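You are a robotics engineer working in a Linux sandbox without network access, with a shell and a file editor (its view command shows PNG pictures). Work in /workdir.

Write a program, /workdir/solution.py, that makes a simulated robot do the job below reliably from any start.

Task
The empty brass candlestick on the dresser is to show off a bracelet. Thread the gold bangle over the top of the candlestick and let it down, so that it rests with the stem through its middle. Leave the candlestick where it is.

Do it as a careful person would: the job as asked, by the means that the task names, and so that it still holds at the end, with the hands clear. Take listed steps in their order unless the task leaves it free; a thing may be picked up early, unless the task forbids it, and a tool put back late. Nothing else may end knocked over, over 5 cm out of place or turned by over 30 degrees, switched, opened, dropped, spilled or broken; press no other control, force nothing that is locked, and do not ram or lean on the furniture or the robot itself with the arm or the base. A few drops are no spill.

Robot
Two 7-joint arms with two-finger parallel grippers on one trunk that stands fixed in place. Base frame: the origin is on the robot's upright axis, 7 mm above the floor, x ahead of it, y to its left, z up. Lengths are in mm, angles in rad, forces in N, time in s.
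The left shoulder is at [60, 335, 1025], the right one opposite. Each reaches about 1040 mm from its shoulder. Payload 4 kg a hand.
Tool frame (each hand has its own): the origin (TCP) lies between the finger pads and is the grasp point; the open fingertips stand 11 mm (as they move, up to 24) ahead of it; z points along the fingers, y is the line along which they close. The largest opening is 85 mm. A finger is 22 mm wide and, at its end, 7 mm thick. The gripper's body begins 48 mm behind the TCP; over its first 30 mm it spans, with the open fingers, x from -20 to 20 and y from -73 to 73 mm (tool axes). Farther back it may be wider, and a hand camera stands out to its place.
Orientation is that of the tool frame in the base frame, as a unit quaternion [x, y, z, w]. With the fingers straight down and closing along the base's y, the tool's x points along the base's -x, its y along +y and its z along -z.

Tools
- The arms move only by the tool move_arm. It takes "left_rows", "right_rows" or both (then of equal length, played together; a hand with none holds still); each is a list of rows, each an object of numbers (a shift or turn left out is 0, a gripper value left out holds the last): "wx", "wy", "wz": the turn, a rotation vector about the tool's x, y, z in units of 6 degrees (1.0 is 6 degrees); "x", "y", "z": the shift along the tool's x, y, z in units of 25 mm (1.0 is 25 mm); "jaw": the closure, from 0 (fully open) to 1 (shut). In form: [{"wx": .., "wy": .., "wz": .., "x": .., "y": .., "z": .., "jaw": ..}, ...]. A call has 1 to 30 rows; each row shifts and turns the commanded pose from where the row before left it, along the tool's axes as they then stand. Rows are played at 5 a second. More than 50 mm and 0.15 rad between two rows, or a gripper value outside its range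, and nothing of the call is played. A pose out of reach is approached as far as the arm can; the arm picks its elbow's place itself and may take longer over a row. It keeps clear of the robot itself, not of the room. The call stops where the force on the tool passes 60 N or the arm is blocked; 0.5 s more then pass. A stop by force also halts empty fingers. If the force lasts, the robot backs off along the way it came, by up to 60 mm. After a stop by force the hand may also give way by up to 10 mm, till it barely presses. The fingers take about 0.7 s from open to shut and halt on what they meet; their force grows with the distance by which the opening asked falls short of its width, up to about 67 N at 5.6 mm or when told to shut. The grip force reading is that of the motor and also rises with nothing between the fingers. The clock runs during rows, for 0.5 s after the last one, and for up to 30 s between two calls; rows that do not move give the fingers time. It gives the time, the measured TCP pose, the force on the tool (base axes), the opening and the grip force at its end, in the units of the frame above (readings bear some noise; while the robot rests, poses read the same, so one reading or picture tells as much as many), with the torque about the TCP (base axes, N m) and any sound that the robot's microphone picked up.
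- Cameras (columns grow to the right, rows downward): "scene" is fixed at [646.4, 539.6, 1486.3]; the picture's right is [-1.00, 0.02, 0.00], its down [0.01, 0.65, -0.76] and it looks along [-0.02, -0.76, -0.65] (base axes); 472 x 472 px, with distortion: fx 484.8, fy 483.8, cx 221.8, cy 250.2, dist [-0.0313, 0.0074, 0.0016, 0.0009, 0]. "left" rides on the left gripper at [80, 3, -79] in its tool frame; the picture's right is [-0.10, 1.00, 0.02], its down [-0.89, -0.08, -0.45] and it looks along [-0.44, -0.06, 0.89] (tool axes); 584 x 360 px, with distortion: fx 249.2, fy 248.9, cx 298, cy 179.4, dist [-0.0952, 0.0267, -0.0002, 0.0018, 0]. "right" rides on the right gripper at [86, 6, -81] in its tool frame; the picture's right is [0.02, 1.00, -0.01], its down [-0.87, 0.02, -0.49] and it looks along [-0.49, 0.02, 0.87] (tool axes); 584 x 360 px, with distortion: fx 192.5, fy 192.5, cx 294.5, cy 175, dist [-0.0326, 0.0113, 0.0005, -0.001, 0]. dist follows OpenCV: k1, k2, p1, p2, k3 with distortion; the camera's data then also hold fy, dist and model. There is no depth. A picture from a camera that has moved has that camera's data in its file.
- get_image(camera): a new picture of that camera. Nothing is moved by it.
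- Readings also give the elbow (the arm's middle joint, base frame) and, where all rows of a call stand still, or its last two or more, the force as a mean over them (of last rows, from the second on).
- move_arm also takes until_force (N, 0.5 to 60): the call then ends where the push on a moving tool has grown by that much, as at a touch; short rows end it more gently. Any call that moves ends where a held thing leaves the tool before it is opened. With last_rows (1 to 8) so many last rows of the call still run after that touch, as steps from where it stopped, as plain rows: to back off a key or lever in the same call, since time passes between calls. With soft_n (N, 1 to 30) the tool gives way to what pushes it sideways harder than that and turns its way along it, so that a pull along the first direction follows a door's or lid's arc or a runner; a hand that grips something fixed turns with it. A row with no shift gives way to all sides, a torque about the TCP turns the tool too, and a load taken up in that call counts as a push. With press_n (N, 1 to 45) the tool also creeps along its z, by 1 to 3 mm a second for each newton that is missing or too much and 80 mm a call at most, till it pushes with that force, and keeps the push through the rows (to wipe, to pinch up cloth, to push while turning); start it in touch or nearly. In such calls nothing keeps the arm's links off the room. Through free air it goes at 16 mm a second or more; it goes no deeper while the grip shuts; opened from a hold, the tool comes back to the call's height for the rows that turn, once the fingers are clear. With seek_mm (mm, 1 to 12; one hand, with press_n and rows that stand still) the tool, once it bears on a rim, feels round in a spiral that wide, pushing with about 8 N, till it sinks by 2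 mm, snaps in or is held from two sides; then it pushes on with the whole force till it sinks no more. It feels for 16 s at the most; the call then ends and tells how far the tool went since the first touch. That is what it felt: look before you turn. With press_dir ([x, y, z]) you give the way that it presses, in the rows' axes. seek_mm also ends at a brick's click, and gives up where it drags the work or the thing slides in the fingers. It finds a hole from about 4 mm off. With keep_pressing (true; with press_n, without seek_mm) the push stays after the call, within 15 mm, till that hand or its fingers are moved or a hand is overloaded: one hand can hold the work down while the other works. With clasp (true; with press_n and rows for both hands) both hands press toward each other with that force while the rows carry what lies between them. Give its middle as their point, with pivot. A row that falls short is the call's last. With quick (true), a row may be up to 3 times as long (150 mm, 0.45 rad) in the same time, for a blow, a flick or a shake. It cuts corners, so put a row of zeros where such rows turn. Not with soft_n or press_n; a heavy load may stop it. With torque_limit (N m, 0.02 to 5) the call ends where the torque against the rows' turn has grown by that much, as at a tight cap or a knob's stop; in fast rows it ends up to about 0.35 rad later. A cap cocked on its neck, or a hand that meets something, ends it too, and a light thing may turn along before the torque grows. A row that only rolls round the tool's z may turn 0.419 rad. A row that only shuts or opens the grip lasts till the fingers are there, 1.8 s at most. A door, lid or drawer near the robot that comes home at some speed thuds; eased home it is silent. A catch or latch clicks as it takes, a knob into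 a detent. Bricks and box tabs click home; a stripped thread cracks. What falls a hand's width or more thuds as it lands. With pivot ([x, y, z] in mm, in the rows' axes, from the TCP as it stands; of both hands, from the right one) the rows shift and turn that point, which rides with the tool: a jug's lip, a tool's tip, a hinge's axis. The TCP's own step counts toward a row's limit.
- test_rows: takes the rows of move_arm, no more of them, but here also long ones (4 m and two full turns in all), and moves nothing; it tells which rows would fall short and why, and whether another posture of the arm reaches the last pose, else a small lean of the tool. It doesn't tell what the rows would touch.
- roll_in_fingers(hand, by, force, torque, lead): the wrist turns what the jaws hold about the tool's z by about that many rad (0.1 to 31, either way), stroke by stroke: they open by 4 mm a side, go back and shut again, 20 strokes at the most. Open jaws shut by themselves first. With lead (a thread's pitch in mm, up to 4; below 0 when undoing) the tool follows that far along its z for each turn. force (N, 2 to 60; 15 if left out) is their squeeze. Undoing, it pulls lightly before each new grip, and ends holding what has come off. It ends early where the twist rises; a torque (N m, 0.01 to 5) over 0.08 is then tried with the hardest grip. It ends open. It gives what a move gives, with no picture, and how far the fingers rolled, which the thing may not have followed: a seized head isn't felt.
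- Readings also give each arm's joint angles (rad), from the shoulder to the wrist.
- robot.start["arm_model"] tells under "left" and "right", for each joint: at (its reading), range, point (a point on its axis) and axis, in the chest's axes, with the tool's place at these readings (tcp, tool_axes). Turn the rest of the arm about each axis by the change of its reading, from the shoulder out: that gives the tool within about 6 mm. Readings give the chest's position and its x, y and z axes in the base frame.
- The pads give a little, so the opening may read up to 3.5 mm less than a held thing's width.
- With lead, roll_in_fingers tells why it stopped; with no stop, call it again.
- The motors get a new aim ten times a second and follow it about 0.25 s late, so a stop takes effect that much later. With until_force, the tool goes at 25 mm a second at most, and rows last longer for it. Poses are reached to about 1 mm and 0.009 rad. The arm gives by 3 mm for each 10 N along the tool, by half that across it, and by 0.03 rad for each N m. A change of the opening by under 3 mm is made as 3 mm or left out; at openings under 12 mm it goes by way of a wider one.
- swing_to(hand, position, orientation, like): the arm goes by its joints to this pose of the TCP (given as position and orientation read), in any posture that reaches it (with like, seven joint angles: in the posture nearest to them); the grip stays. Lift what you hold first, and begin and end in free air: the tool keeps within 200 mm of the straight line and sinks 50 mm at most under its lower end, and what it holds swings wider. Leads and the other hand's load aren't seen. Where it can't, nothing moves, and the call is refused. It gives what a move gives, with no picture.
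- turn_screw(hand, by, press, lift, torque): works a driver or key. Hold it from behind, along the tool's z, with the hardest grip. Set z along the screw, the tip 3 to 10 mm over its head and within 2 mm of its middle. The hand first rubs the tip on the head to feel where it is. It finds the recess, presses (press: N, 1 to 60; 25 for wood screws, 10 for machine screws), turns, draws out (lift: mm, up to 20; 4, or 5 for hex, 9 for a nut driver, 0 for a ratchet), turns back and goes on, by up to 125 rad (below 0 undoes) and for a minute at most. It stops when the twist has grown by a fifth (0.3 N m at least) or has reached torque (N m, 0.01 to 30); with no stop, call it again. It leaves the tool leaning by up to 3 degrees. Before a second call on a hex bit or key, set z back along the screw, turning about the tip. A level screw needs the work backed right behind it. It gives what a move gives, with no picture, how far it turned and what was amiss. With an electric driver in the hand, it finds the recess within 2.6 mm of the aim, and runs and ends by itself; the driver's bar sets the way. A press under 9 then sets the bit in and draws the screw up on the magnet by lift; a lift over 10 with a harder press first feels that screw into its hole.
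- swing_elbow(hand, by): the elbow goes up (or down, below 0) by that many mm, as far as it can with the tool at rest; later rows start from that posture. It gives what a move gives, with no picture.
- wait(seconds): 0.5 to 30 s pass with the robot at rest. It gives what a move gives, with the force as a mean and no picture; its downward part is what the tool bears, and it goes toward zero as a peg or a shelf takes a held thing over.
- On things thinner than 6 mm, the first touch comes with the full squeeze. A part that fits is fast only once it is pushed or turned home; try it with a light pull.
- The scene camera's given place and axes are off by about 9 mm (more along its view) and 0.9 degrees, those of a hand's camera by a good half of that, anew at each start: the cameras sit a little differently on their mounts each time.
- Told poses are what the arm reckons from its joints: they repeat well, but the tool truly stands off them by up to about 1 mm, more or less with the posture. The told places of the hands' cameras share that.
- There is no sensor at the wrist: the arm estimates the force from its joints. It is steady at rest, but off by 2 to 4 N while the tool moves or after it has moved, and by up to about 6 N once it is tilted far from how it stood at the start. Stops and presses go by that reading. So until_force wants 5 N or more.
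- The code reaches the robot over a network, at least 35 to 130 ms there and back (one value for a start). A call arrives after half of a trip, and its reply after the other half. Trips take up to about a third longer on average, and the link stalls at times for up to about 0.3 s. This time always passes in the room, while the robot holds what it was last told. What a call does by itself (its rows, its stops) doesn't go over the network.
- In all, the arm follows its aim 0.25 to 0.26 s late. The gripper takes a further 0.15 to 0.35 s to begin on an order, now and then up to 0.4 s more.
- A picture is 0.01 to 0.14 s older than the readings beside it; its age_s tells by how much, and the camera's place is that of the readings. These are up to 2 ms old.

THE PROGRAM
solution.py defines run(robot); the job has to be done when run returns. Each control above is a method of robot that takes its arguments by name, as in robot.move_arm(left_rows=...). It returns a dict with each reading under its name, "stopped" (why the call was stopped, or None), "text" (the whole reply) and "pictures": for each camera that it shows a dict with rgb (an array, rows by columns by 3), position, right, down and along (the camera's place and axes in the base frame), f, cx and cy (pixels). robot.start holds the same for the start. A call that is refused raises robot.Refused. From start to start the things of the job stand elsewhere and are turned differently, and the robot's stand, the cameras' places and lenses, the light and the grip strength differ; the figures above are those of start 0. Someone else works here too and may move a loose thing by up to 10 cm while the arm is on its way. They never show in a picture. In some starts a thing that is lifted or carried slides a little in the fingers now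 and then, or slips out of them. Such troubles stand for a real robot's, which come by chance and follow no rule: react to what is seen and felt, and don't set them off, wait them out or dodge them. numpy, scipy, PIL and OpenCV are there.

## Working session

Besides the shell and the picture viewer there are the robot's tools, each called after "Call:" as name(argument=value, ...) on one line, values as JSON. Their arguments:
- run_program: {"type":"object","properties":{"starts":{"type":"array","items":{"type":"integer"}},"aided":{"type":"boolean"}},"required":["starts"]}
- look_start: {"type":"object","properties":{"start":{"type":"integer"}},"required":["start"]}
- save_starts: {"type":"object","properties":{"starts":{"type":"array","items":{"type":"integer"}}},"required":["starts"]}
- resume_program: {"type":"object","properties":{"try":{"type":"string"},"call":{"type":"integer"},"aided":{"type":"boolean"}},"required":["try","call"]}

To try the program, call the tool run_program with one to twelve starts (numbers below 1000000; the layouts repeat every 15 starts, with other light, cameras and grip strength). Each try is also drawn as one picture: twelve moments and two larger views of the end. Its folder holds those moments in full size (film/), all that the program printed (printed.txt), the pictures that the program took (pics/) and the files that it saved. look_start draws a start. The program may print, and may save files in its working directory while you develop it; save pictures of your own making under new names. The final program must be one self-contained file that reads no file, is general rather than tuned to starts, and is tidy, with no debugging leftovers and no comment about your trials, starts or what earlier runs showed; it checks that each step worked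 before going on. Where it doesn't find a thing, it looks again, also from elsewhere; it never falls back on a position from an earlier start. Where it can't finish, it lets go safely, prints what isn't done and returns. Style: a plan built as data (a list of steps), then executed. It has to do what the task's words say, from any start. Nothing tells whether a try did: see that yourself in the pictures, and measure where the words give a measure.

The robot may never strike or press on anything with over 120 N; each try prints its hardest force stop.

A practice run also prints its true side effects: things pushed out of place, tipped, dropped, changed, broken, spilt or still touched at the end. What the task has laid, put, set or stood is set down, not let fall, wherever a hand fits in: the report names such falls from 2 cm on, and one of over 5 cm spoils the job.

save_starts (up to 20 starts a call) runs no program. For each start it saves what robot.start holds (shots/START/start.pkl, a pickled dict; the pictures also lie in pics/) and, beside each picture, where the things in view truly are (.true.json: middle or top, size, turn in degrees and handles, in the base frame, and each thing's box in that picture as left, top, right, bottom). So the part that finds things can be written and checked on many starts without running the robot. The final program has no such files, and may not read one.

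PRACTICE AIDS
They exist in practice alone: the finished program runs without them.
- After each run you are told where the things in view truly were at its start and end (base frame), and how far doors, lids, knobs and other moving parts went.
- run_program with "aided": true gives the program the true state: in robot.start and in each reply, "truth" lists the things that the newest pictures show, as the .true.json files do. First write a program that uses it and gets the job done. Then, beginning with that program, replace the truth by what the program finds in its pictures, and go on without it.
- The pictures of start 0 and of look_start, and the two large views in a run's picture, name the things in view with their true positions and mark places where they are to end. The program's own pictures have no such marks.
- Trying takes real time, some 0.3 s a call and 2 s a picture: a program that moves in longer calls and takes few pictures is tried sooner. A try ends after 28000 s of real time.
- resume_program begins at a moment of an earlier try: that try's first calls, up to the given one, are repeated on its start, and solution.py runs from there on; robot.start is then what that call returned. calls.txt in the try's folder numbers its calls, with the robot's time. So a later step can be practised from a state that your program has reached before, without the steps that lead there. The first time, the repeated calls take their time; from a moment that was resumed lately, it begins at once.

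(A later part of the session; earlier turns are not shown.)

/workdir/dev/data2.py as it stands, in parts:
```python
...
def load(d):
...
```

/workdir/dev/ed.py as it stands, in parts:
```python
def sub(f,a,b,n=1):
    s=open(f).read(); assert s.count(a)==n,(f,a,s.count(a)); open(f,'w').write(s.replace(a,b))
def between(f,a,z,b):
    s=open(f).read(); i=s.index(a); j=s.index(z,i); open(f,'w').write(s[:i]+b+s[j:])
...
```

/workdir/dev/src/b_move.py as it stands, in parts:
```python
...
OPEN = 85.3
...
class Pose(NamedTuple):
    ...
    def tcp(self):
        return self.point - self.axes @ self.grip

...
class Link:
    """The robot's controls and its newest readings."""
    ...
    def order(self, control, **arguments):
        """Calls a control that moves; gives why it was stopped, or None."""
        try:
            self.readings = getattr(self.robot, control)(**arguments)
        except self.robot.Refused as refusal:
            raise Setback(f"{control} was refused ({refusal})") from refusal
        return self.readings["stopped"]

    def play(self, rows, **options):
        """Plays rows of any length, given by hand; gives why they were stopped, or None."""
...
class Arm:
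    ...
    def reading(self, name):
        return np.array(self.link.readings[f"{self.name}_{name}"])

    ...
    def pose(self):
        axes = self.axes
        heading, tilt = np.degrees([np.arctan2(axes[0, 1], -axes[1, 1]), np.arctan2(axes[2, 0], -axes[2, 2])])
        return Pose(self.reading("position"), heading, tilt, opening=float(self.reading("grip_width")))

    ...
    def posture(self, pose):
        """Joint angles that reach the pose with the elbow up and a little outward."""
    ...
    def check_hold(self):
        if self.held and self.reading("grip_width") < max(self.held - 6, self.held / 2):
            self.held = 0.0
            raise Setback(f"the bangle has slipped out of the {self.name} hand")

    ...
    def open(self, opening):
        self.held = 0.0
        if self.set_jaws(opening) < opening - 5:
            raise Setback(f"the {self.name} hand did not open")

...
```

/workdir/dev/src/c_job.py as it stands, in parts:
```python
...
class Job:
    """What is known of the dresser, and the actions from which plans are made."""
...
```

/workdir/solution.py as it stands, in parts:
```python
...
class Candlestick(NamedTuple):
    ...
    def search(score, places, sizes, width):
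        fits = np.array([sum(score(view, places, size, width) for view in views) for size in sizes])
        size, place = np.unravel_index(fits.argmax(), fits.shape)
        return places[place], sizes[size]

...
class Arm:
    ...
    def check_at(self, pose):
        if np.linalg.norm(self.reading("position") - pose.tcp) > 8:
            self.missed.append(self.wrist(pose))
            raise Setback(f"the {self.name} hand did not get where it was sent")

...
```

```bash
cd /workdir/dev && head -c 28000 src/c_job.py
```

```text
# ---------------------------------------------------------------------------------------------------------------------
# The steps
# ---------------------------------------------------------------------------------------------------------------------

# Where the hands look from: x, y outward, heading inward. The first row is before the dresser, the others above it.
FRONT_ROW = [(500, 130, 0), (500, 570, 5), (490, 350, 10)]
SPARE_ROW = [(600, 130, 0), (600, 300, 10)]
REAR_ROW = [(770, 400, 5), (750, 140, 10), (630, 140, 0)]
BANGLE_HEIGHTS = np.arange(650, 951, 5.0)
MOVED = 20                          # a thing this far from its mapped place has been moved
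SEARCH = 140                        # how far round that place it is looked for


class Job:
    """What is known of the dresser, and the actions from which plans are made."""

    def __init__(self, robot):
        self.link = Link(robot)
        self.arms = Arm(self.link, "left"), Arm(self.link, "right")
        self.felt_top = None        # the top's height, once a hand has touched it
        self.views = []
        self.room = self.bangle = self.stick = None
        self.pinch = None           # the pinching hand's pose on the bangle
        self.carry = None           # the carrier's pose, told by the bangle's middle
        self.done = False

    @property
    def space(self):
        return Space(self.room, self.stick)

    def travel(self, arm, goal):
        arm.follow(*self.space.route(arm, goal, self.bangle.radius if arm.held else 0), step=25 if arm.held else 35)

    # Looking

    def look_from(self, stations, z, aside, room=None):
        """Pictures of both hands from each station; given a room, only from those with a free way."""
        for x, y, inward in stations:
            poses = {arm: Pose(np.array([x, y * arm.side + aside, z]), -inward * arm.side, 50) for arm in self.arms}
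            poses = {arm: arm.eased(pose) for arm, pose in poses.items()}
            going = [arm for arm in self.arms if not room or Space(room).gap(arm, [arm.pose, poses[arm]]) > AMPLE]
            stopped = going and self.link.play({arm.name: arm.rows([poses[arm]], 40) for arm in going})
            if stopped:
                raise Setback(f"the hands were {stopped}")
            self.views += [arm.look() for arm in going]

    def look_from_front(self, aside):
        self.views = []
        self.look_from(FRONT_ROW, 1300, aside)

    def look_from_above(self, aside):
        top = self.felt_top
        if top is None:
            bangle = find_bangle(self.views, BANGLE_HEIGHTS)
            if not bangle:
                self.look_from(SPARE_ROW, 1340, aside)
                bangle = find_bangle(self.views, BANGLE_HEIGHTS)
            if not bangle:
                raise Setback("the bangle was not seen")
            top = bangle.centre[2]
        self.room = Room(self.views, top, [])
        self.look_from(REAR_ROW, top + 440, aside, self.room)

    def map_dresser(self):
        self.bangle = find_bangle(self.views, BANGLE_HEIGHTS if self.felt_top is None else [self.felt_top + 3])
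        top = self.room.top
        if self.bangle and self.felt_top is None:
            top = self.bangle.centre[2] - self.bangle.thickness / 2
        self.stick = find_candlestick(self.views, top)
        if not self.stick:
            raise Setback("no standing candlestick was seen")
        if self.bangle and level_distance(self.bangle.centre, self.stick.base) < self.bangle.radius:
            self.bangle = None
        known = [(self.bangle.centre, self.bangle.radius + 15)] if self.bangle else []
        self.room = Room(self.views, top, known + [(self.stick.base, FOOT * self.stick.height + 12)])

    def look_at_bangle(self, arm, **options):
        """Corrects the lying bangle's place from close by."""
        found = refind_bangle(arm.look(), self.bangle, SEARCH, **options)
        if not found or level_distance(found.centre, self.bangle.centre) > MOVED:
            raise Setback("the bangle is no longer where it was seen")
        self.bangle = found

    def look_past_bangle(self, arm):
        """Notes where the bangle now sits in the fingers; gives the view with the bangle blanked out."""
        view, tcp = arm.look(), arm.reading("position")
        held = self.bangle._replace(centre=tcp + arm.axes @ self.carry.grip)
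        held = refind_bangle(view, held, 12) or held
        self.carry = self.carry._replace(grip=(held.centre - tcp) @ arm.axes)
        outline = view.pixels(held.centre + held.radius * RING_POINTS).round().astype(np.int32)
        width = int(1.5 * held.thickness * view.f / view.distance(held.centre))
        covered = cv2.polylines(np.zeros(view.gold.shape, np.uint8), [outline], True, 1, width) > 0
        view.gold[covered] = view.light[covered] = np.nan
        return view

    # Taking the bangle

    def reach_for_bangle(self, arm, heading, tilt, side):
        """Sets the open fingers astride the bangle's wall and feels for the top."""
        arm.open(PINCH_OPENING)
        high = pinch_way(arm, pinch_pose(self.bangle, heading, tilt, side))[0]
        self.travel(arm, high)
        self.look_at_bangle(arm)
        low = pinch_pose(self.bangle, heading, tilt, side).moved(up=35)
        arm.way_out = [low, high]
        arm.follow(low, step=20)
        self.look_at_bangle(arm)
        pose = pinch_pose(self.bangle, heading, tilt, side)
        if not arm.follow(pose.moved(up=25), pose.moved(up=-28), step=2.5, touch=6):
            raise Setback("the top was not felt under the bangle")
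        rise = arm.pose.about(pose.grip).point[2] - pose.point[2]
        arm.follow(pose.moved(up=rise + 3))
        self.bangle = self.bangle._replace(centre=self.bangle.centre + rise * UP)
        self.look_at_bangle(arm)
        self.pinch = pinch_pose(self.bangle, heading, tilt, side)

    def stand_by(self, carrier, heading):
        self.carry = carry_pose(self.bangle, self.bangle.centre + HANDOVER_LIFT * UP, heading)
        carrier.open(self.carry.opening)
        self.travel(carrier, carry_way(self.carry)[0])
        carrier.way_out = [carry_way(self.carry)[0]]

    def pinch_bangle(self, arm):
        arm.follow(self.pinch.moved(up=3), self.pinch, step=2, touch=6)
        width = arm.set_jaws(0)
        if not 2.5 < width < 12:
            raise Setback(f"the fingers halted at {width:.1f} mm, which is not the bangle's wall")
        arm.held, arm.taken_at = width, self.pinch
        self.felt_top = self.bangle.centre[2] - self.bangle.thickness / 2
        self.stick = Candlestick(np.r_[self.stick.base[:2], self.felt_top], self.stick.at(1)[2] - self.felt_top)

    def hand_over(self, helper, carrier):
        self.look_at_bangle(helper, leeway=0)
        self.carry = self.carry._replace(point=self.bangle.centre + HANDOVER_LIFT * UP)
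        carrier.follow(self.carry, step=15)
        helper.follow(helper.pose.moved(up=HANDOVER_LIFT), step=8)
        width = carrier.set_jaws(self.bangle.width - 14)
        if abs(width - self.bangle.width) > 7:
            raise Setback(f"the fingers halted at {width:.1f} mm, which is not the bangle's width")
        carrier.held, carrier.taken_at, carrier.way_out = width, self.carry.moved(up=-7), []
        helper.open(PINCH_OPENING)

    def lay_down(self, arm, pose):
        """Lays the held bangle on the bare top."""
        self.travel(arm, pose.moved(up=12))
        arm.way_out = [pose.moved(up=35)]
        if not arm.follow(pose.moved(up=-15), step=2.5, touch=6):
            raise Setback("the top was not felt")
        arm.open(pose.opening)

    # Threading it

    def line_up(self, arm, heading):
        """Brings the bangle above the cup, until two close pictures agree on where the candlestick stands."""
        for _ in range(4):
            self.carry = self.carry._replace(heading=heading)
            self.travel(arm, self.stem_way(arm)[0])
            views = [self.look_past_bangle(arm)]
            found = refind_candlestick(views, self.stick, SEARCH)
            if found and level_distance(found.base, self.stick.base) < MOVED:
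                self.stick = found
                arm.follow(self.stem_way(arm)[1], step=15)
                views.append(self.look_past_bangle(arm))
                found = refind_candlestick(views, self.stick, 6)
                if found and candlestick_score(views[1], found.base, found.height, 4) > CANDLESTICK_SEEN:
                    self.stick = found
                    return
            self.travel(arm, arm.eased(self.stem_way(arm)[0].moved(up=60, back=130)) or arm.pose)
            found = refind_candlestick([views[-1], self.look_past_bangle(arm)], self.stick, SEARCH)
            if not found:
                break
            self.stick = found
            threading = self.space.threading(arm, self.bangle)
            if threading.gap < NONE:
                raise Setback(f"the candlestick now stands where the {arm.name} hand cannot go down it")
            heading = threading.how
        raise Setback("the candlestick is no longer where it was seen")

    def stem_way(self, arm):
        """The way down the stem as things now stand, the hand turned a little if its reach demands it."""
        turn = np.sign(arm.bearing(self.stick.base) - self.carry.heading)
        for degrees in range(12):
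            way = stem_way(arm, self.stick, self.carry._replace(heading=self.carry.heading + turn * degrees))
            if all(way):
                return way
        raise Setback(f"the candlestick is out of the {arm.name} hand's reach")

    def let_down(self, arm):
        """Goes down the stem in stages, and centres the bangle anew after each."""
        for first, last in ((1, 3), (3, 6), (6, 9)):
            way = self.stem_way(arm)
            arm.way_out = way[::-1]
            if arm.follow(*way[first:last + 1], step=5, touch=10):
                raise Setback("the way down the stem is blocked")
            self.look_past_bangle(arm)

    def set_down(self, arm):
        """Feels for the foot. A touch that comes early counts only if it comes again."""
        *_, above, _, foot = self.stem_way(arm)
        arm.follow(above, foot.moved(up=14), step=5, touch=10)
        for allowance in (5, 13):
            touched = arm.follow(foot.moved(up=-18), step=2, touch=5)
            if touched and arm.pose.about(foot.grip).point[2] < foot.point[2] + allowance:
                return
        raise Setback("the candlestick's foot was not felt where it should be")

    def let_go(self, arm):
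        arm.open(self.carry.opening)
        self.get_clear(arm)

    def inspect(self, arm, heading):
        """Looks down the stem to see that the candlestick stands and that the bangle lies round it."""
        for back in (35, 80, 130):
            pose = arm.eased(Pose(self.stick.at(1), heading, CARRY_TILT).moved(up=65, back=back))
            if pose:
                self.travel(arm, pose)
            view = arm.look()
            found = refind_candlestick([view], self.stick, SEARCH)
            if found and collar_score(view, found) > COLLAR_SEEN:
                self.done = True
                return
        raise Setback("no bangle shows on the foot of a standing candlestick")

    # Leaving

    def get_clear(self, arm):
        way = [pose for pose in arm.way_out if pose.tcp[2] > arm.reading("position")[2] + 3]
        if way:
            arm.follow(*way, step=22)
        arm.way_out = []

    def withdraw(self, arm):
        """Lays back what the hand still holds and takes the open hand away from the dresser."""
        if arm.held:
            if level_distance(arm.pose.tcp, arm.taken_at.tcp) > MOVED:
                self.get_clear(arm)
            self.lay_down(arm, arm.taken_at)
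        elif arm.way_out and arm.pose.opening < arm.way_out[0].opening - 3:
            arm.open(arm.way_out[0].opening)
        self.get_clear(arm)
        if self.room and np.linalg.norm(arm.pose.tcp - arm.park.tcp) > 10:
            self.travel(arm, arm.park._replace(opening=arm.pose.opening))
        if arm.pose.opening < OPEN - 2:
            arm.open(OPEN)


# ---------------------------------------------------------------------------------------------------------------------
# The plans
# ---------------------------------------------------------------------------------------------------------------------

ROUNDS = 8


class Step(NamedTuple):
    name: str
    action: Callable
    arguments: tuple = ()


def survey_plan(job, aside):
    """`aside` shifts the places that the hands look from."""
    unwinding = [Step(f"unwind the {arm.name} arm", arm.unwind) for arm in job.arms]
    return [*unwinding,
            Step("look from the front", job.look_from_front, (aside,)),
            Step("look from above", job.look_from_above, (aside,)),
            Step("map the dresser", job.map_dresser),
            *leaving_plan(job),
            *unwinding]


def leaving_plan(job):
    """Takes both hands away, an empty one first."""
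    return [Step(f"withdraw the {arm.name} hand", job.withdraw, (arm,))
            for arm in sorted(job.arms, key=lambda arm: arm.held)]


def threading_plan(job, carrier, helper, taking, threading):
    """`taking` and `threading` are the carrier's headings at the bangle and at the candlestick."""
    return [Step("reach for the bangle", job.reach_for_bangle,
                 (helper, taking - 90 * helper.side, HELP_TILT, helper.side)),
            Step("bring the carrier near", job.stand_by, (carrier, taking)),
            Step("pinch the bangle", job.pinch_bangle, (helper,)),
            Step("hand it over", job.hand_over, (helper, carrier)),
            Step("withdraw the helper", job.withdraw, (helper,)),
            Step("bring it over the cup", job.line_up, (carrier, threading)),
            Step("let it down the stem", job.let_down, (carrier,)),
            Step("set it on the foot", job.set_down, (carrier,)),
            Step("let go of it", job.let_go, (carrier,)),
            Step("see that it lies round the stem", job.inspect, (carrier, threading))]


def shifting_plan(job, pinch, spot, heading):
    """Moves the bangle to a spot where both hands can get at it."""
    arm, _, tilt, side = pinch
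    return [Step("reach for the bangle", job.reach_for_bangle, pinch),
            Step("pinch the bangle", job.pinch_bangle, (arm,)),
            Step("lay it where there is room", job.lay_down,
                 (arm, pinch_pose(job.bangle._replace(centre=spot), heading, tilt, side)))]


def work_plan(job):
    """What to do next, by what the survey has shown."""
    space, bangle = job.space, job.bangle or Bangle(job.stick.base, FOOT * job.stick.height - 6)
    casts = []
    for carrier, helper in (job.arms, job.arms[::-1]):
        threading = space.threading(carrier, bangle)
        taking = space.handover(carrier, helper, bangle) if job.bangle else Choice()
        casts.append((threading.cost + min(taking.cost, Choice(ENOUGH).cost), carrier, helper, taking, threading))
    _, carrier, helper, taking, threading = min(casts, key=lambda cast: cast[0])
    if threading.gap < NONE:
        raise Setback("neither hand has room and reach to go down the stem")
    if not job.bangle:
        return [Step("look for the bangle round the stem", job.inspect, (carrier, threading.how))]
    if taking.gap < ENOUGH:
        pinch = best(space.pinching(arm, bangle, tilt, side)
                     for arm in job.arms for tilt in (30, 45, 60) for side in (1, -1))
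        spot = space.free_spot(carrier, helper, bangle, pinch.how) if pinch.gap > max(taking.gap, NONE) else Choice()
        if spot.gap > ENOUGH:
            return shifting_plan(job, pinch.how, *spot.how)
    if taking.gap < NONE:
        raise Setback("the hands have no room or reach to take the bangle")
    return threading_plan(job, carrier, helper, taking.how, threading.how)


def execute(plan):
    for step in plan:
        try:
            step.action(*step.arguments)
        except Setback as setback:
            raise Setback(f"could not {step.name}: {setback}") from setback


def withdraw_hands(job):
    """Tells whether the hands could be taken away."""
    for _ in range(3):
        try:
            execute(leaving_plan(job))
            return True
        except Setback as setback:
            print(f"Setback: {setback}.")
    return False


def run(robot):
    job = Job(robot)
    for number in range(ROUNDS):
        try:
            execute(survey_plan(job, aside=(0, 35, -35)[number % 3]))
            execute(work_plan(job))
        except Setback as setback:
            print(f"Setback: {setback}.")
        if not withdraw_hands(job):
            print("Not done: the hands could not be taken fully away from the dresser.")
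            break
        if job.done:
            break
    print("Done: the bangle rests round the candlestick's stem." if job.done else
          "Not done: the bangle was not seen resting round the candlestick's stem.")
```

```bash
cd /workdir/dev && tail -c +28001 src/c_job.py; cat mk.sh; ls; cat ed.py; cat show.sh
```

```text
#!/bin/sh
cd /workdir/dev
if [ "$1" = final ]; then cat src/*.py > ../solution.py; else cat src/*.py footer.py $1 > ../solution.py; fi
python -m py_compile ../solution.py && rm -rf ../__pycache__
a.png
b.png
data.py
data2.py
e1.py
e2.py
e3.py
e4.py
e5.py
ed.py
edge.py
footer.py
hm.py
ik.py
ik2.py
ik3.py
ik4.py
ik5.py
inhand.py
ins.py
lib.py
lu.py
m_left0.png
m_right0.png
m_scene0.png
m_scene1.png
mk.sh
mont.py
p1.py
sheet.py
show.sh
src
src_v1
t.py
t2.py
t3.py
t4.py
t5.py
t6.py
tp.py
tr.py
txt.py
def sub(f,a,b,n=1):
    s=open(f).read(); assert s.count(a)==n,(f,a,s.count(a)); open(f,'w').write(s.replace(a,b))
def between(f,a,z,b):
    s=open(f).read(); i=s.index(a); j=s.index(z,i); open(f,'w').write(s[:i]+b+s[j:])
A,B,C='src/a_see.py','src/b_move.py','src/c_job.py'
#!/bin/sh
grep -v -e "^    swin" -e "^unwind" /workdir/runs/$1/out.txt | awk '/^look from the front/{skip=1} /^(reach|look for)/{skip=0} !skip' | sed -e 's/np.float64(\([0-9]*\.[0-9]\)[0-9]*)/\1/g' -e 's/array//g' -e 's/stopped in row \([0-9]*\).*changed by.*/TOUCH \1/' -e 's/\(Bangle\|Candlestick\|centre=\|base=\)//g' | cut -c1-${2:-200}
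```

```bash
cd /workdir/dev && cat footer.py; ls /workdir/runs | tail -30; head -c 1500 e5.py
```

```text
_run, _execute = run, execute
def run(robot):
    import pickle, time, traceback
    global execute
    LOG = [('start', robot.start)]; tag = ['?']; out = open('out.txt', 'w'); jobs = []
    np.set_printoptions(precision=1, suppress=True, linewidth=250)
    class P:
        start, Refused = robot.start, robot.Refused
        def __getattr__(s, n):
            def f(**k):
                r = getattr(robot, n)(**k); LOG.append((tag[0], r))
                for h in ('left', 'right'):
                    if n != 'get_image' and (h + '_rows' in k or k.get('hand') == h):
                        print('   ', n[:4], h[0], r['clock'], r[h + '_position'], 'F', r[h + '_ft_force'], 'w', r[h + '_grip_width'], np.array(r[h + '_joint angles']), np.array(r[h + '_elbow']).round(), (r['stopped'] or '')[:75], r.get('heard') or '', file=out)
                return r
            return f
    def execute(plan):
        for st in plan:
            tag[0] = st.name; t = time.process_time()
            print(st.name, [getattr(a, 'name', None) or (round(float(a), 1) if np.isscalar(a) else '') for a in st.arguments], file=out, flush=True)
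            j = getattr(st.action, '__self__', None)
            try: _execute([st])
            finally:
                if isinstance(j, Job) and not st.name.startswith(('with', 'look from')): print('  =>', j.bangle, j.stick, j.carry and j.carry.grip, 'cpu', round(time.process_time() - t, 1), file=out, flush=True)
    try: _run(P())
    finally: pickle.dump(LOG, open('log.pkl', 'wb')); out.close()
010_start27
010_start28
010_start29
011_start30
011_start31
011_start40
012_start0
012_start1
012_start11
012_start12
012_start2
012_start3
012_start4
012_start5
012_start6
012_start7
012_start8
012_start9
013_start10
013_start13
013_start14
013_start15
013_start16
013_start17
013_start18
013_start19
013_start20
013_start27
013_start5
013_start6
import sys
def run(robot):
    sys.stdout=open('out.txt','w')
    b=B(robot); up=np.array([0,0,1.])
    def sw(t,h,p,R):
        q,e,P=Kin(robot.start,h).ik(np.array(p),R,[0,0.3,0,1.6,0,0.3,0]); print('plan',q.round(2),e)
        return b.swing(t,h,p,R,like=[float(v) for v in q])
    def truth(n):
        T={}
        for _,r in LOG[::-1]:
            for t in r.get('truth',[]): T.setdefault(t['name'],t)
        return T[n]
    def both(tag,x,y,z,az,tilt):
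        l=b.rows('left',[x,y,z],frame(-az,tilt)); r=b.rows('right',[x,-y,z],frame(az,tilt)); n=max(len(l),len(r))
        b.note(tag,robot.move_arm(left_rows=l+[{}]*(n-len(l)),right_rows=r+[{}]*(n-len(r)))); b.brief(tag,'left'); b.brief(tag,'right'); print(b.last['left_joint angles'],b.last['right_joint angles'])
    try:
        sw('a','left',[440,440,1250],frame(-15,55)); sw('a','right',[440,-440,1250],frame(15,55))
        Z=truth('bangle bracelet')['foot_top_z'][0]+450
        for i,v in enumerate([None,(440,140,1200,0,55),(620,140,Z,0,48),(760,140,Z,10,48),(790,440,Z,0,48),(620,440,Z,10,48)]):
            if v: both('sv',*v)
            b.pic('sv','left'); b.pic('sv','right')
        both('back',440,440,1250,15,55)
        b.pic('sc','scene')
    finally: dump(); sys.stdout.flush()
```

```bash
cd /workdir/dev && python - <<'E'
from ed import *
sub(C,'''        if abs(width - self.bangle.width) > 7:
            raise''','''        if abs(width - self.bangle.width) > 7:
            helper.check_hold()
            raise''')
sub(C,'ROUNDS = 8','ROUNDS = 10')
E
cat > f1.py <<'E'

_run2 = run
def run(robot):
    mode = int(abs(robot.start['left_position'][0]) * 10) % 3
    print('practice drop, mode', mode)
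    state = {'n': 0, 'done': False}
    old = Job.look_past_bangle
    def look(self, arm):
        state['n'] += 1
        if not state['done'] and state['n'] == (1, 2, 3)[mode]:
            state['done'] = True
            jaw = 1 - (self.bangle.width - 14) / OPEN
            self.link.play({arm.name: [{'jaw': 0.0}]})
            self.link.play({arm.name: [{'jaw': float(jaw)}]})
        return old(self, arm)
    Job.look_past_bangle = look
    _run2(robot)
E
./mk.sh f1.py; python - <<'E'
import pickle,glob
for f in sorted(glob.glob('/workdir/shots/*/start.pkl'), key=lambda s:int(s.split('/')[-2])):
    s=pickle.load(open(f,'rb')); print(f.split('/')[-2], int(abs(s['left_position'][0])*10)%3, end=' | ')
E
```

```text
0 2 | 1 0 | 2 1 | 3 0 | 4 0 | 5 0 | 6 1 | 7 0 | 8 1 | 9 2 | 10 0 | 11 2 | 12 0 | 13 1 | 14 0 | 15 2 | 16 0 | 17 2 | 18 1 | 19 0 | 
```

Call:
run_program(starts=[1,3,2,8,0,9], aided=true)

```text
start 1: the program ran to its end; ended at 276 s after 153 calls; force stops 0; side effects: none; picture: runs/014_start1/film.png
truly, at the start (base frame, mm): bangle bracelet middle [708.0, 51.0, 828.0], turned 1.0 degrees; candlestick middle [965.0, 37.0, 922.0], turned 140.0 degrees
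truly, at the end (base frame, mm): bangle bracelet middle [965.0, 36.0, 838.0], turned -133.0 degrees; candlestick middle [966.0, 37.0, 922.0], turned 140.0 degrees
truly, parts that move: top left far dresser drawer slides from 0 (shut) to 353 (open) mm: 0 at the start, 0 to 0 on the way, 0 at the end; top right far dresser drawer slides from 0 (shut) to 353 (open) mm: 0 at the start, 0 to 0 on the way, 0 at the end
practice drop, mode 0
Setback: could not bring it over the cup: the bangle has slipped out of the right hand.
Done: the bangle rests round the candlestick's stem.

start 3: the program ran to its end; ended at 556 s after 321 calls; force stops 0; side effects: bangle on the floor; bangle was dropped, not set down; picture: runs/014_start3/film.png
truly, at the start (base frame, mm): bangle bracelet middle [757.0, -7.0, 764.0], turned -4.0 degrees; candlestick middle [684.0, -304.0, 851.0], turned 51.0 degrees
truly, at the end (base frame, mm): bangle bracelet middle [461.0, -314.0, -2.0], turned -27.0 degrees; candlestick middle [685.0, -304.0, 851.0], turned 51.0 degrees
truly, parts that move: top left far dresser drawer slides from 0 (shut) to 328 (open) mm: 0 at the start, 0 to 0 on the way, 0 at the end; top right far dresser drawer slides from 0 (shut) to 328 (open) mm: 0 at the start, 0 to 0 on the way, 0 at the end
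practice drop, mode 0
Setback: could not bring it over the cup: the bangle has slipped out of the right hand.
Setback: could not look for the bangle round the stem: no bangle shows on the foot of a standing candlestick.
Setback: could not look for the bangle round the stem: no bangle shows on the foot of a standing candlestick.
Setback: could not look for the bangle round the stem: no bangle shows on the foot of a standing candlestick.
Setback: could not look for the bangle round the stem: no bangle shows on the foot of a standing candlestick.
Setback: could not look for the bangle round the stem: no bangle shows on the foot of a standing candlestick.
Setback: could not look for the bangle round the stem: no bangle shows on the foot of a standing candlestick.
Setback: could not look for the bangle round the stem: no bangle shows on the foot of a standing candlestick.
Setback: could not look for the bangle round the stem: no bangle shows on the foot of a standing candlestick.
Setback: could not look for the bangle round the stem: no bangle shows on the foot of a standing candlestick.
Not done: the bangle was not seen resting round the candlestick's stem.

start 2: the program ran to its end; ended at 158 s after 81 calls; force stops 0; side effects: none; picture: runs/014_start2/film.png
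truly, at the start (base frame, mm): bangle bracelet middle [733.0, 154.0, 757.0], turned 4.0 degrees; candlestick middle [812.0, 70.0, 844.0], turned 97.0 degrees
truly, at the end (base frame, mm): bangle bracelet middle [811.0, 69.0, 766.0], turned -2.0 degrees; candlestick middle [812.0, 70.0, 844.0], turned 97.0 degrees
truly, parts that move: top left far dresser drawer slides from 0 (shut) to 323 (open) mm: 0 at the start, 0 to 0 on the way, 0 at the end; top right far dresser drawer slides from 0 (shut) to 323 (open) mm: 0 at the start, 0 to 0 on the way, 0 at the end; middle left far dresser drawer slides from 0 (shut) to 323 (open) mm: 0 at the start, 0 to 0 on the way, 0 at the end
practice drop, mode 1
Setback: could not let it down the stem: the bangle has slipped out of the right hand.
Done: the bangle rests round the candlestick's stem.

start 8: the program ran to its end; ended at 211 s after 116 calls; force stops 0; side effects: none; picture: runs/014_start8/film.png
truly, at the start (base frame, mm): bangle bracelet middle [718.0, 190.0, 866.0], turned 6.0 degrees; candlestick middle [939.0, -72.0, 965.0], turned 89.0 degrees
truly, at the end (base frame, mm): bangle bracelet middle [933.0, -71.0, 876.0], turned 21.0 degrees; candlestick middle [939.0, -72.0, 965.0], turned 89.0 degrees
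truly, parts that move: top left far dresser drawer slides from 0 (shut) to 366 (open) mm: 0 at the start, 0 to 0 on the way, 0 at the end
practice drop, mode 1
Setback: could not reach for the bangle: the bangle is no longer where it was seen.
Setback: could not let it down the stem: the bangle has slipped out of the right hand.
Done: the bangle rests round the candlestick's stem.

start 0: the program ran to its end; ended at 188 s after 86 calls; force stops 0; side effects: none; picture: runs/014_start0/film.png
truly, at the start (base frame, mm): bangle bracelet middle [757.0, 7.0, 736.0], turned -6.0 degrees; candlestick middle [850.0, 5.0, 820.0], turned -95.0 degrees
truly, at the end (base frame, mm): bangle bracelet middle [851.0, 7.0, 744.0], turned -9.0 degrees; candlestick middle [850.0, 5.0, 820.0], turned -95.0 degrees
truly, parts that move: top left far dresser drawer slides from 0 (shut) to 317 (open) mm: 0 at the start, 0 to 0 on the way, 0 at the end; top right far dresser drawer slides from 0 (shut) to 317 (open) mm: 0 at the start, 0 to 0 on the way, 0 at the end
practice drop, mode 2
Setback: could not let it down the stem: the bangle has slipped out of the right hand.
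Setback: could not unwind the right arm: swing_to was refused (it found no way there; nothing moved).
Done: the bangle rests round the candlestick's stem.

start 9: the program ran to its end; ended at 161 s after 83 calls; force stops 0; side effects: none; picture: runs/014_start9/film.png
truly, at the start (base frame, mm): bangle bracelet middle [733.0, -6.0, 847.0], turned -5.0 degrees; candlestick middle [656.0, -358.0, 947.0], turned 98.0 degrees
truly, at the end (base frame, mm): bangle bracelet middle [655.0, -358.0, 858.0], turned -32.0 degrees; candlestick middle [656.0, -358.0, 947.0], turned 98.0 degrees; room spray bottle middle [610.0, -207.0, 923.0], turned -179.0 degrees
truly, parts that move: top left far dresser drawer slides from 0 (shut) to 360 (open) mm: 0 at the start, 0 to 0 on the way, 0 at the end; top right far dresser drawer slides from 0 (shut) to 360 (open) mm: 0 at the start, 0 to 0 on the way, 0 at the end
practice drop, mode 2
Setback: could not let it down the stem: the bangle has slipped out of the right hand.
Done: the bangle rests round the candlestick's stem.
```

```bash
cd /workdir/dev && cut -c1-220 ../runs/014_start0/out.txt | sed -n '60,150p'
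```

```text
    move r 107.8 [843.5, 3.1, 899.3] F [-0.7, -0.3, -0.2] w 85.2 [ 0.8  1.1  0.7  1.4  0.7 -0.5 -1.2] [ 336.  -82. 1223.]  thud
    move r 109.2 [843.5, 3.1, 899.3] F [-0.7, -0.2, 0.0] w 45.9 [ 0.8  1.1  0.7  1.4  0.7 -0.5 -1.2] [ 336.  -82. 1223.]  
    move r 112.7 [843.5, 3.6, 846.4] F [-0.2, -0.6, -0.6] w 45.9 [ 0.8  1.2  0.7  1.4  0.5 -0.5 -1.1] [ 347.  -65. 1182.]  
  => Bangle(centre=array([756.5,   5.7, 734.6]), radius=np.float64(27.473678148901907)) Candlestick(base=array([850.6,   6.2, 732.1]), height=np.float64(171.64378390947343)) [-2.5 -0.3  9.9] cpu 0.1
withdraw the left hand ['left']
withdraw the right hand ['right']
    move r 114.2 [843.4, 3.5, 846.3] F [-0.1, -0.5, -0.7] w 75.9 [ 0.8  1.2  0.7  1.4  0.5 -0.5 -1.1] [ 347.  -65. 1182.]  
    move r 116.3 [820.1, -7.9, 970.1] F [-2.1, -1.0, 1.1] w 75.9 [ 0.8  0.9  0.7  1.5  0.8 -0.4 -1.2] [ 306. -107. 1283.]  
    move r 121.5 [520.7, -348.8, 1301.1] F [-1.0, 0.3, -0.6] w 75.9 [ 0.6  0.3  1.2  0.9  2.6 -1.8 -2.6] [ 169. -263. 1426.]  
    move r 122.7 [520.8, -348.7, 1301.1] F [-1.0, 0.2, -0.3] w 85.2 [ 0.6  0.3  1.2  0.9  2.6 -1.8 -2.6] [ 170. -263. 1426.]  
unwind the left arm []
    swin l 123.7 [520.1, 350.5, 1299.9] F [1.3, 1.5, -1.0] w 85.2 [-0.7  0.3 -1.   0.8  0.3  1.8  0. ] [ 151.  414. 1427.]  
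unwind the right arm []
withdraw the left hand ['left']
withdraw the right hand ['right']
unwind the left arm []
    swin l 124.7 [520.1, 350.3, 1299.9] F [1.0, 1.7, -1.1] w 85.2 [-0.7  0.3 -1.   0.8  0.3  1.8  0. ] [ 151.  414. 1427.]  
unwind the right arm []
    swin r 140.3 [519.6, -350.3, 1300.5] F [-0.2, -1.7, 0.8] w 85.2 [-0.7  0.3 -1.1  0.8  0.3  1.8  0. ] [ 150. -417. 1427.]  
look from the front [-35.0]
    move l 142.7 [500.4, 95.1, 1299.3] F [0.3, 1.5, 0.5] w 85.2 [-0.4  0.1 -1.4  1.4  0.9  1.3 -1. ] [  99.  356. 1443.]  
    move r 142.7 [499.0, -165.5, 1299.2] F [-2.0, -1.1, 0.0] w 85.2 [-0.9 -0.3 -1.   1.5 -0.2  1.  -0.2] [ -36. -219. 1419.]  
    move l 147.2 [502.4, 534.4, 1300.8] F [0.3, 1.8, 1.5] w 85.2 [-0.3 -0.   0.5  1.4 -0.7  1.2  1. ] [  51.  333. 1446.]  
    move r 147.2 [501.3, -603.5, 1300.9] F [-1.2, 0.1, 0.5] w 85.2 [-0.8  0.1  0.2  1.3 -0.8  1.3  1.1] [  91. -368. 1443.]  
    move l 150.0 [489.0, 315.4, 1300.0] F [-1.2, 2.5, 1.9] w 85.2 [-0.2 -0.3 -0.1  1.6 -0.3  1.   0.4] [ -48.  309. 1431.]  
    move r 150.0 [490.5, -386.7, 1299.8] F [-0.8, 0.1, 0.8] w 85.2 [-0.6 -0.2 -0.1  1.6 -0.6  1.1  0.8] [ -14. -284. 1436.]  
look from above [-35.0]
    move l 153.9 [769.6, 365.0, 1170.7] F [-1.0, 1.7, 1.5] w 85.2 [-0.2  0.4 -0.1  1.3 -0.2  0.6  0.3] [ 223.  361. 1411.]  
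    move r 153.9 [769.0, -433.8, 1173.8] F [-2.2, -0.4, -1.2] w 84.9 [-0.4  0.4 -0.2  1.2 -0.3  0.6  0.5] [ 225. -399. 1406.]  
    move l 157.1 [749.7, 105.1, 1171.3] F [-0.6, 0.6, 1.5] w 85.2 [ 0.5  0.4  0.2  1.2  0.1  0.6 -0.3] [ 221.  250. 1405.]  
    move r 157.1 [751.9, -174.3, 1170.0] F [-2.1, -0.3, -0.6] w 84.9 [ 0.3  0.4  0.1  1.3  0.1  0.6 -0.1] [ 216. -290. 1413.]  
    move l 159.0 [630.5, 105.4, 1172.9] F [0.6, 1.4, 1.2] w 85.2 [ 0.9  0.2  0.4  1.6  0.5  0.7 -0.8] [ 123.  254. 1434.]  
    move r 159.0 [629.8, -176.1, 1172.8] F [-1.4, -0.5, 0.8] w 85.2 [ 0.7  0.1  0.3  1.7  0.5  0.6 -0.7] [ 110. -296. 1441.]  
map the dresser []
  => None Candlestick(base=array([850.1,   7.8, 732.1]), height=np.float64(181.05873320055915)) [-2.5 -0.3  9.9] cpu 4.2
withdraw the left hand ['left']
    move l 166.5 [519.6, 349.8, 1299.5] F [1.4, 1.4, 1.4] w 85.2 [ 0.3  0.2  0.5  0.9 -0.3  1.8  0.3] [ 146.  314. 1436.]  
withdraw the right hand ['right']
    move r 169.1 [520.2, -349.5, 1300.2] F [-1.6, -0.3, 0.5] w 84.9 [ 0.   0.2  0.2  0.9 -0.2  1.7  0.3] [ 143. -334. 1437.]  
unwind the left arm []
    swin l 173.9 [520.4, 350.6, 1299.7] F [0.4, 0.9, 1.2] w 85.2 [-0.7  0.3 -1.   0.8  0.3  1.8  0. ] [ 154.  416. 1426.]  
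unwind the right arm []
    swin r 177.9 [520.6, -349.7, 1299.3] F [-0.1, 0.0, 0.3] w 85.2 [-0.7  0.3 -1.   0.8  0.3  1.8  0. ] [ 153. -415. 1427.]  
look for the bangle round the stem ['left', -22.5]
    move l 182.8 [819.8, 20.6, 981.6] F [-0.8, 1.3, 2.0] w 85.2 [ 0.6  0.8  0.4  1.5  0.7 -0.3 -0.9] [ 316.  157. 1311.]  
  => None Candlestick(base=array([850.1,   7.8, 732.1]), height=np.float64(181.05873320055915)) [-2.5 -0.3  9.9] cpu 0.2
withdraw the left hand ['left']
    move l 187.6 [520.3, 350.5, 1299.1] F [0.4, 0.6, 0.8] w 85.2 [-0.6  0.3 -0.9  0.8  0.2  1.8  0.1] [ 148.  401. 1430.]  
withdraw the right hand ['right']
```

View /workdir/runs/014_start1/film.png

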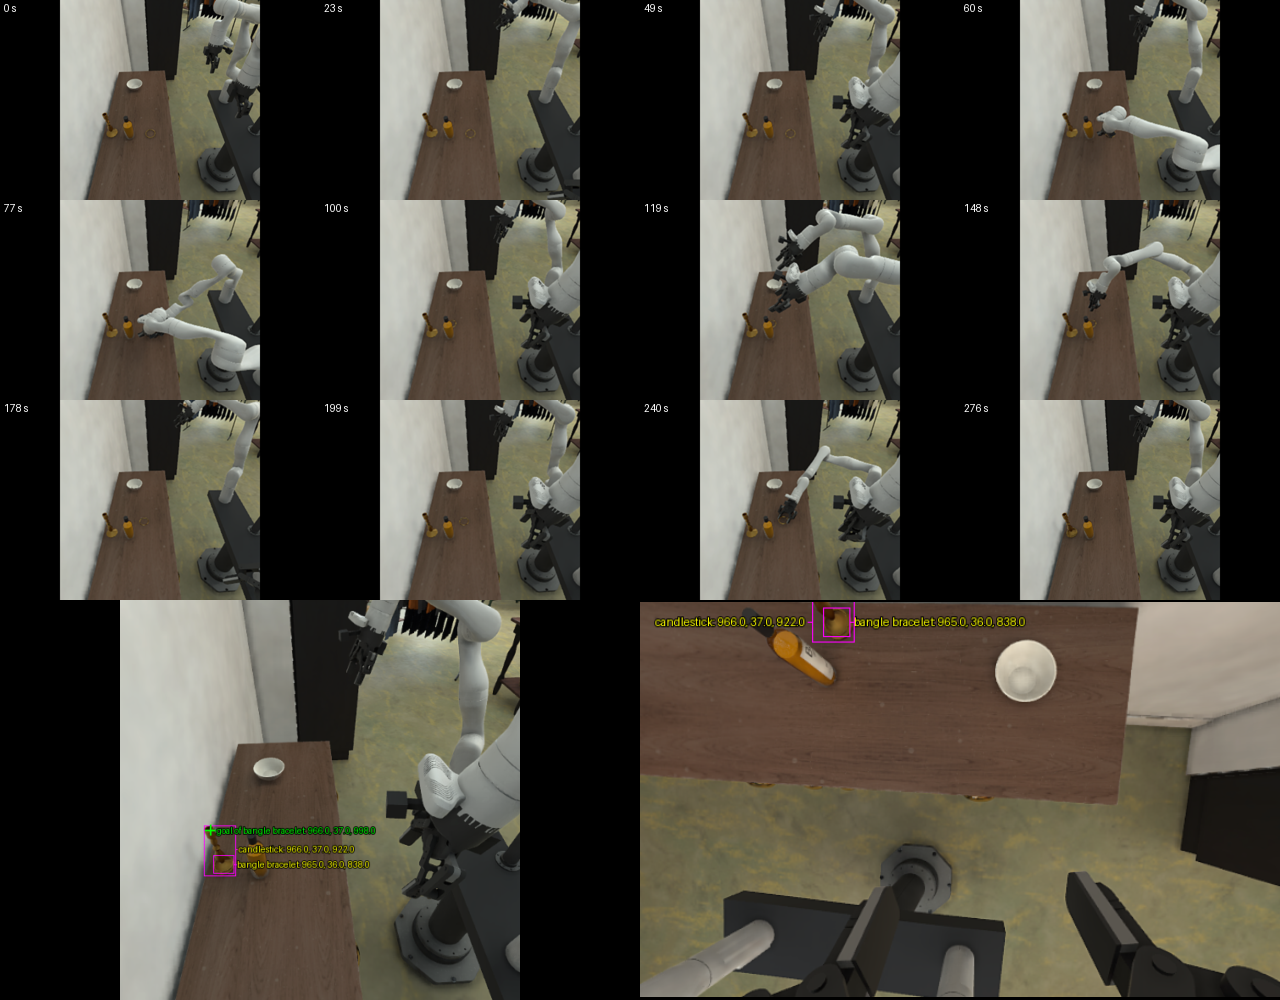

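```bash
cd /workdir/dev && sed -n '52,66p' ../runs/014_start0/calls.txt | cut -c1-200; python - <<'E'
import glob,re
import numpy as np
for f in sorted(glob.glob('/workdir/runs/01[234]_*/out.txt')):
    last={}
    t=0
    for l in open(f):
        m=re.match(r'\s+(move|swin) (\w) ([\d.]+) .* w [\d.]+ \[([^\]]*)\]',l)
        if m:
            q=np.array(m[4].split(),float)
            if m[1]=='swin' and m[2] in last and (float(m[3])-t>7): print(f.split('/')[-2],m[2],t,m[3],last[m[2]],q)
            last[m[2]]=q; t=float(m[3])
E
```

```text
52 109.4 s get_image
53 112.7 s move_arm
54 114.2 s move_arm
55 116.3 s move_arm
56 121.5 s move_arm
57 122.7 s move_arm
58 123.7 s swing_to
59 124.7 s swing_to
60 140.3 s swing_to
61 142.7 s move_arm
62 142.8 s get_image
63 143.0 s get_image
64 147.2 s move_arm
65 147.3 s get_image
66 147.4 s get_image
012_start0 l 37.7 46.3 [-2.5  0.3 -2.3  1.5 -0.1  1.   0.4] [ 0.3 -0.2  0.6  1.6 -0.3  1.   0.5]
012_start0 r 46.3 55.7 [-2.5  0.3 -2.3  1.5 -0.1  1.   0.5] [ 0.3 -0.2  0.6  1.6 -0.3  1.   0.5]
012_start1 r 43.4 51.7 [-2.3  0.3 -2.2  1.5 -0.   1.   0.4] [ 0.3 -0.2  0.6  1.6 -0.3  1.   0.5]
012_start11 l 32.8 41.2 [-2.4  0.3 -2.3  1.5 -0.1  1.   0.4] [ 0.3 -0.2  0.6  1.6 -0.3  1.   0.5]
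012_start11 r 107.9 116.2 [-2.6  0.3 -2.3  1.5 -0.2  1.   0.5] [ 0.3 -0.2  0.6  1.6 -0.3  1.   0.5]
012_start11 l 194.4 202.7 [-2.5  0.3 -2.3  1.6 -0.1  1.   0.4] [ 0.3 -0.2  0.6  1.6 -0.3  1.   0.5]
012_start12 l 39.0 47.6 [-2.4  0.3 -2.3  1.5 -0.1  1.   0.4] [ 0.3 -0.2  0.6  1.6 -0.3  1.   0.5]
012_start2 l 33.8 41.8 [-2.4  0.3 -2.3  1.5 -0.1  1.   0.4] [ 0.3 -0.2  0.6  1.6 -0.3  1.   0.5]
012_start2 r 41.8 50.2 [-2.4  0.3 -2.3  1.5 -0.1  1.   0.4] [ 0.3 -0.2  0.6  1.6 -0.3  1.   0.5]
012_start3 l 40.3 49.0 [-2.5  0.3 -2.3  1.5 -0.2  1.   0.5] [ 0.3 -0.2  0.6  1.6 -0.3  1.   0.5]
012_start4 l 33.7 42.2 [-2.4  0.3 -2.3  1.5 -0.1  1.   0.4] [ 0.3 -0.2  0.6  1.6 -0.3  1.   0.5]
012_start4 r 98.3 106.8 [-2.6  0.2 -2.4  1.5 -0.2  1.   0.5] [ 0.3 -0.2  0.6  1.6 -0.3  1.   0.5]
012_start5 r 114.8 123.3 [-2.6  0.3 -2.3  1.5 -0.2  1.   0.5] [ 0.3 -0.2  0.6  1.6 -0.3  1.   0.5]
012_start5 l 185.4 193.7 [-2.4  0.3 -2.3  1.5 -0.1  1.   0.4] [ 0.3 -0.2  0.6  1.6 -0.3  1.   0.5]
012_start5 r 347.7 355.8 [-2.4  0.3 -2.3  1.5 -0.1  1.   0.4] [ 0.3 -0.2  0.6  1.6 -0.3  1.   0.5]
012_start5 l 422.5 430.7 [-2.6  0.2 -2.4  1.5 -0.2  1.   0.5] [ 0.3 -0.2  0.6  1.6 -0.3  1.   0.5]
012_start5 r 585.6 594.2 [-2.6  0.3 -2.4  1.5 -0.2  1.   0.5] [ 0.3 -0.2  0.6  1.6 -0.3  1.   0.5]
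012_start6 r 43.5 51.5 [-2.4  0.3 -2.3  1.5 -0.1  1.   0.4] [ 0.3 -0.2  0.6  1.6 -0.3  1.   0.5]
012_start6 r 108.1 117.3 [-2.6  0.2 -2.4  1.5 -0.2  1.   0.5] [ 0.3 -0.2  0.6  1.6 -0.3  1.   0.5]
012_start6 r 164.8 174.2 [ 1.8 -0.9  0.6  1.6 -1.9 -1.6  2.5] [-1.3  0.1 -0.3  1.3 -0.7  1.3  1.1]
012_start6 l 197.4 205.7 [-2.5  0.3 -2.3  1.5 -0.1  1.   0.5] [ 0.3 -0.2  0.6  1.6 -0.3  1.   0.5]
012_start6 r 268.9 278.8 [ 1.8 -0.9  0.6  1.6 -2.  -1.6  2.5] [-1.1  0.1 -0.2  1.3 -0.7  1.3  1.1]
012_start7 l 37.8 46.3 [-2.4  0.3 -2.3  1.5 -0.1  1.   0.4] [ 0.3 -0.2  0.6  1.6 -0.3  1.   0.5]
012_start7 r 46.3 54.4 [-2.5  0.3 -2.3  1.5 -0.1  1.   0.5] [ 0.3 -0.2  0.6  1.6 -0.3  1.   0.5]
012_start7 r 118.2 126.5 [-2.6  0.3 -2.3  1.5 -0.2  1.   0.5] [ 0.3 -0.2  0.6  1.6 -0.3  1.   0.5]
014_start0 r 124.7 140.3 [ 0.6  0.3  1.2  0.9  2.6 -1.8 -2.6] [-0.7  0.3 -1.1  0.8  0.3  1.8  0. ]
```

```bash
cd /workdir/dev && cat > f2.py <<'E'

def run(robot):
    np.set_printoptions(precision=1, suppress=True, linewidth=250)
    link = Link(robot); arm = Arm(link, 'right')
    def swing(pose):
        try:
            link.order("swing_to", hand=arm.name, position=pose.tcp.tolist(), orientation=Rotation.from_matrix(pose.axes).as_quat().tolist(), like=arm.posture(pose).tolist())
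            print('ok', pose.tilt, link.readings['clock'], arm.reading('joint angles'), arm.posture(pose)); return True
        except Setback as s: print('no', pose.tilt, s)
    print(arm.reading('joint angles'))
    swing(arm.park._replace(tilt=85)); swing(arm.park)
E
./mk.sh f2.py
```

```text
(no output)
```

Call:
resume_program(try="014_start0", call=58, aided=true)

```text
start 0: the program ran to its end; ended at 148 s after 2 calls; force stops 0; side effects: none; picture: runs/015_start0/film.png
truly, at the start (base frame, mm): bangle bracelet middle [757.0, 7.0, 736.0], turned -6.0 degrees; candlestick middle [850.0, 5.0, 820.0], turned -95.0 degrees
truly, at the end (base frame, mm): bangle bracelet middle [851.0, 7.0, 744.0], turned -9.0 degrees; candlestick middle [850.0, 5.0, 820.0], turned -95.0 degrees
truly, parts that move: top left far dresser drawer slides from 0 (shut) to 317 (open) mm: 0 at the start, 0 to 0 on the way, 0 at the end; top right far dresser drawer slides from 0 (shut) to 317 (open) mm: 0 at the start, 0 to 0 on the way, 0 at the end; middle left far dresser drawer slides from 0 (shut) to 317 (open) mm: 0 at the start, 0 to 0 on the way, 0 at the end
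[ 0.6  0.3  1.2  0.9  2.6 -1.8 -2.6]
ok 85 140.1 [ 0.3 -0.4  0.5  2.2 -2.   0.3  2.3] [ 0.4 -0.4  0.5  2.2 -2.1  0.3  2.3]
ok 20 147.7 [-0.7  0.3 -1.   0.8  0.3  1.8  0. ] [-0.7  0.3 -1.   0.8  0.3  1.8  0. ]
```

```bash
cd /workdir/dev && python - <<'E'
from ed import *
between(B,'    def unwind(self):','    def set_jaws','''    def swing(self, pose):
        """Goes through free air to the pose, in a posture from which all joints can go far either way."""
        self.link.order("swing_to", hand=self.name, position=pose.tcp.tolist(),
                        orientation=Rotation.from_matrix(pose.axes).as_quat().tolist(),
                        like=self.posture(pose).tolist())
        self.check_at(pose)

    def unwind(self):
        """Swings to the parking pose; a wrist that is bent the wrong way may have to be straightened first."""
        try:
            self.swing(self.park)
        except Setback:
            self.swing(self.park._replace(tilt=85))
            self.swing(self.park)

''')
E
./mk.sh final; python -m pyflakes ../solution.py 2>&1 | head; awk 'length>120' ../solution.py; wc ../solution.py; for r in 013_start17 013_start18 012_start6 012_start11; do echo == $r; grep -n -B2 "left the tool" ../runs/$r/out.txt | cut -c1-190; done
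```

```text
python3.13: No module named pyflakes
 1134  6194 55594 ../solution.py
== 013_start17
77-  => Bangle(centre=array([807.8, 187.4, 755.5]), radius=np.float64(28.57157752278643)) Candlestick(base=array([820.1,  69.5, 752.9]), height=np.float64(178.11192149463545)) None cpu 0.0
78-lay it where there is room ['left', '']
79:    move l 129.4 [751.5, 142.8, 810.7] F [3.1, 1.3, -1.7] w 0.0 [ 0.   0.9 -0.4  1.4  0.9  0.4 -0.7] [ 400.  323. 1273.] stopped in row 5 (left hand): the held thing left the tool; the co
--
125-  => Bangle(centre=array([802.9, 184.8, 755.7]), radius=np.float64(28.529777827728385)) Candlestick(base=array([820.8,  69.2, 753.1]), height=np.float64(177.23426728791367)) None cpu 0.0
126-lay it where there is room ['left', '']
127:    move l 200.6 [697.6, 123.6, 791.2] F [2.3, 0.9, -1.2] w 0.0 [ 0.1  0.9 -0.3  1.6  1.   0.3 -0.9] [ 382.  295. 1293.] stopped in row 7 (left hand): the held thing left the tool; the c
== 013_start18
53-    move l 90.4 [519.2, 349.0, 1301.1] F [1.9, -0.2, -0.2] w 85.2 [-0.6  0.3 -0.9  0.8  0.3  1.8  0. ] [ 150.  406. 1429.]  
54-bring it over the cup ['right', 2.7]
55:    move r 91.8 [754.0, -9.5, 868.0] F [0.0, 2.0, -0.2] w 48.5 [ 0.7  0.9  0.4  1.7  0.3 -0.6 -0.5] [ 330. -120. 1271.] stopped in row 5 (right hand): the held thing left the tool; the co
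--
113-    move l 173.1 [522.6, 350.7, 1301.2] F [1.0, 1.0, -1.1] w 85.2 [-0.6  0.3 -0.9  0.8  0.3  1.8  0. ] [ 154.  409. 1427.]  
114-bring it over the cup ['right', 2.8]
115:    move r 175.7 [729.8, -86.3, 947.8] F [-0.4, 3.2, 2.2] w 48.5 [ 0.6  0.7  0.4  1.9  0.3 -0.6 -0.5] [ 285. -167. 1341.] stopped in row 10 (right hand): the held thing left the tool; th
== 012_start6
87-    move l 152.9 [499.1, 399.2, 1299.9] F [3.4, -1.0, 0.3] w 85.2 [ 0.3 -0.3  0.6  1.6 -0.2  1.   0.5] [ -33.  369. 1433.]  
88-bring it over the cup ['right', 31.1]
89:    move r 155.1 [636.0, 118.7, 990.1] F [0.5, -1.7, -0.8] w 57.4 [ 3.  -1.2  1.6  1.8 -0.8 -1.   1.7] [ 456. -366. 1164.] stopped in row 8 (right hand): the held thing left the tool; the
== 012_start11
89-    move l 152.8 [500.9, 401.3, 1299.9] F [-2.1, 1.5, 1.7] w 85.1 [ 0.2 -0.2  0.5  1.6 -0.3  1.   0.6] [ -27.  358. 1436.]  
90-bring it over the cup ['right', 19.4]
91:    move r 156.1 [933.6, -17.5, 1108.7] F [0.8, -4.2, 0.4] w 53.8 [ 0.6  1.   0.9  0.7 -1.4  0.6  0.7] [ 367. -138. 1240.] stopped in row 14 (right hand): the held thing left the tool; th
```

```bash
cd /workdir && python - <<'E'
import ast,re,collections
s=open('solution.py').read(); t=ast.parse(s)
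load=collections.Counter(); store=set()
for n in ast.walk(t):
    if isinstance(n,ast.Name): (load.update([n.id]) if isinstance(n.ctx,ast.Load) else store.add(n.id))
    elif isinstance(n,ast.Attribute): (load.update([n.attr]) if isinstance(n.ctx,ast.Load) else store.add(n.attr))
    elif isinstance(n,(ast.FunctionDef,ast.ClassDef)): store.add(n.name)
    elif isinstance(n,ast.arg): store.add(n.arg)
    elif isinstance(n,ast.alias): store.add(n.asname or n.name)
print('unused:',[x for x in store if not load[x]])
for f in ast.walk(t):
    if isinstance(f,ast.FunctionDef):
        st={n.id for n in ast.walk(f) if isinstance(n,ast.Name) and isinstance(n.ctx,ast.Store)}|{a.arg for a in f.args.args}
        ld={n.id for n in ast.walk(f) if isinstance(n,ast.Name) and isinstance(n.ctx,ast.Load)}
        u=st-ld-{'_','self'}
        if u: print(f.name,u)
print([l for l in s.splitlines() if re.search(r'truth|open\(\'|pickle|trial',l)])
E
```

```text
unused: ['run', '_', '__init__']
['        trials = (pose._replace(heading=pose.heading + s * turn, tilt=pose.tilt + s * lean)', '        return next(filter(self.reaches, trials), None)']
```

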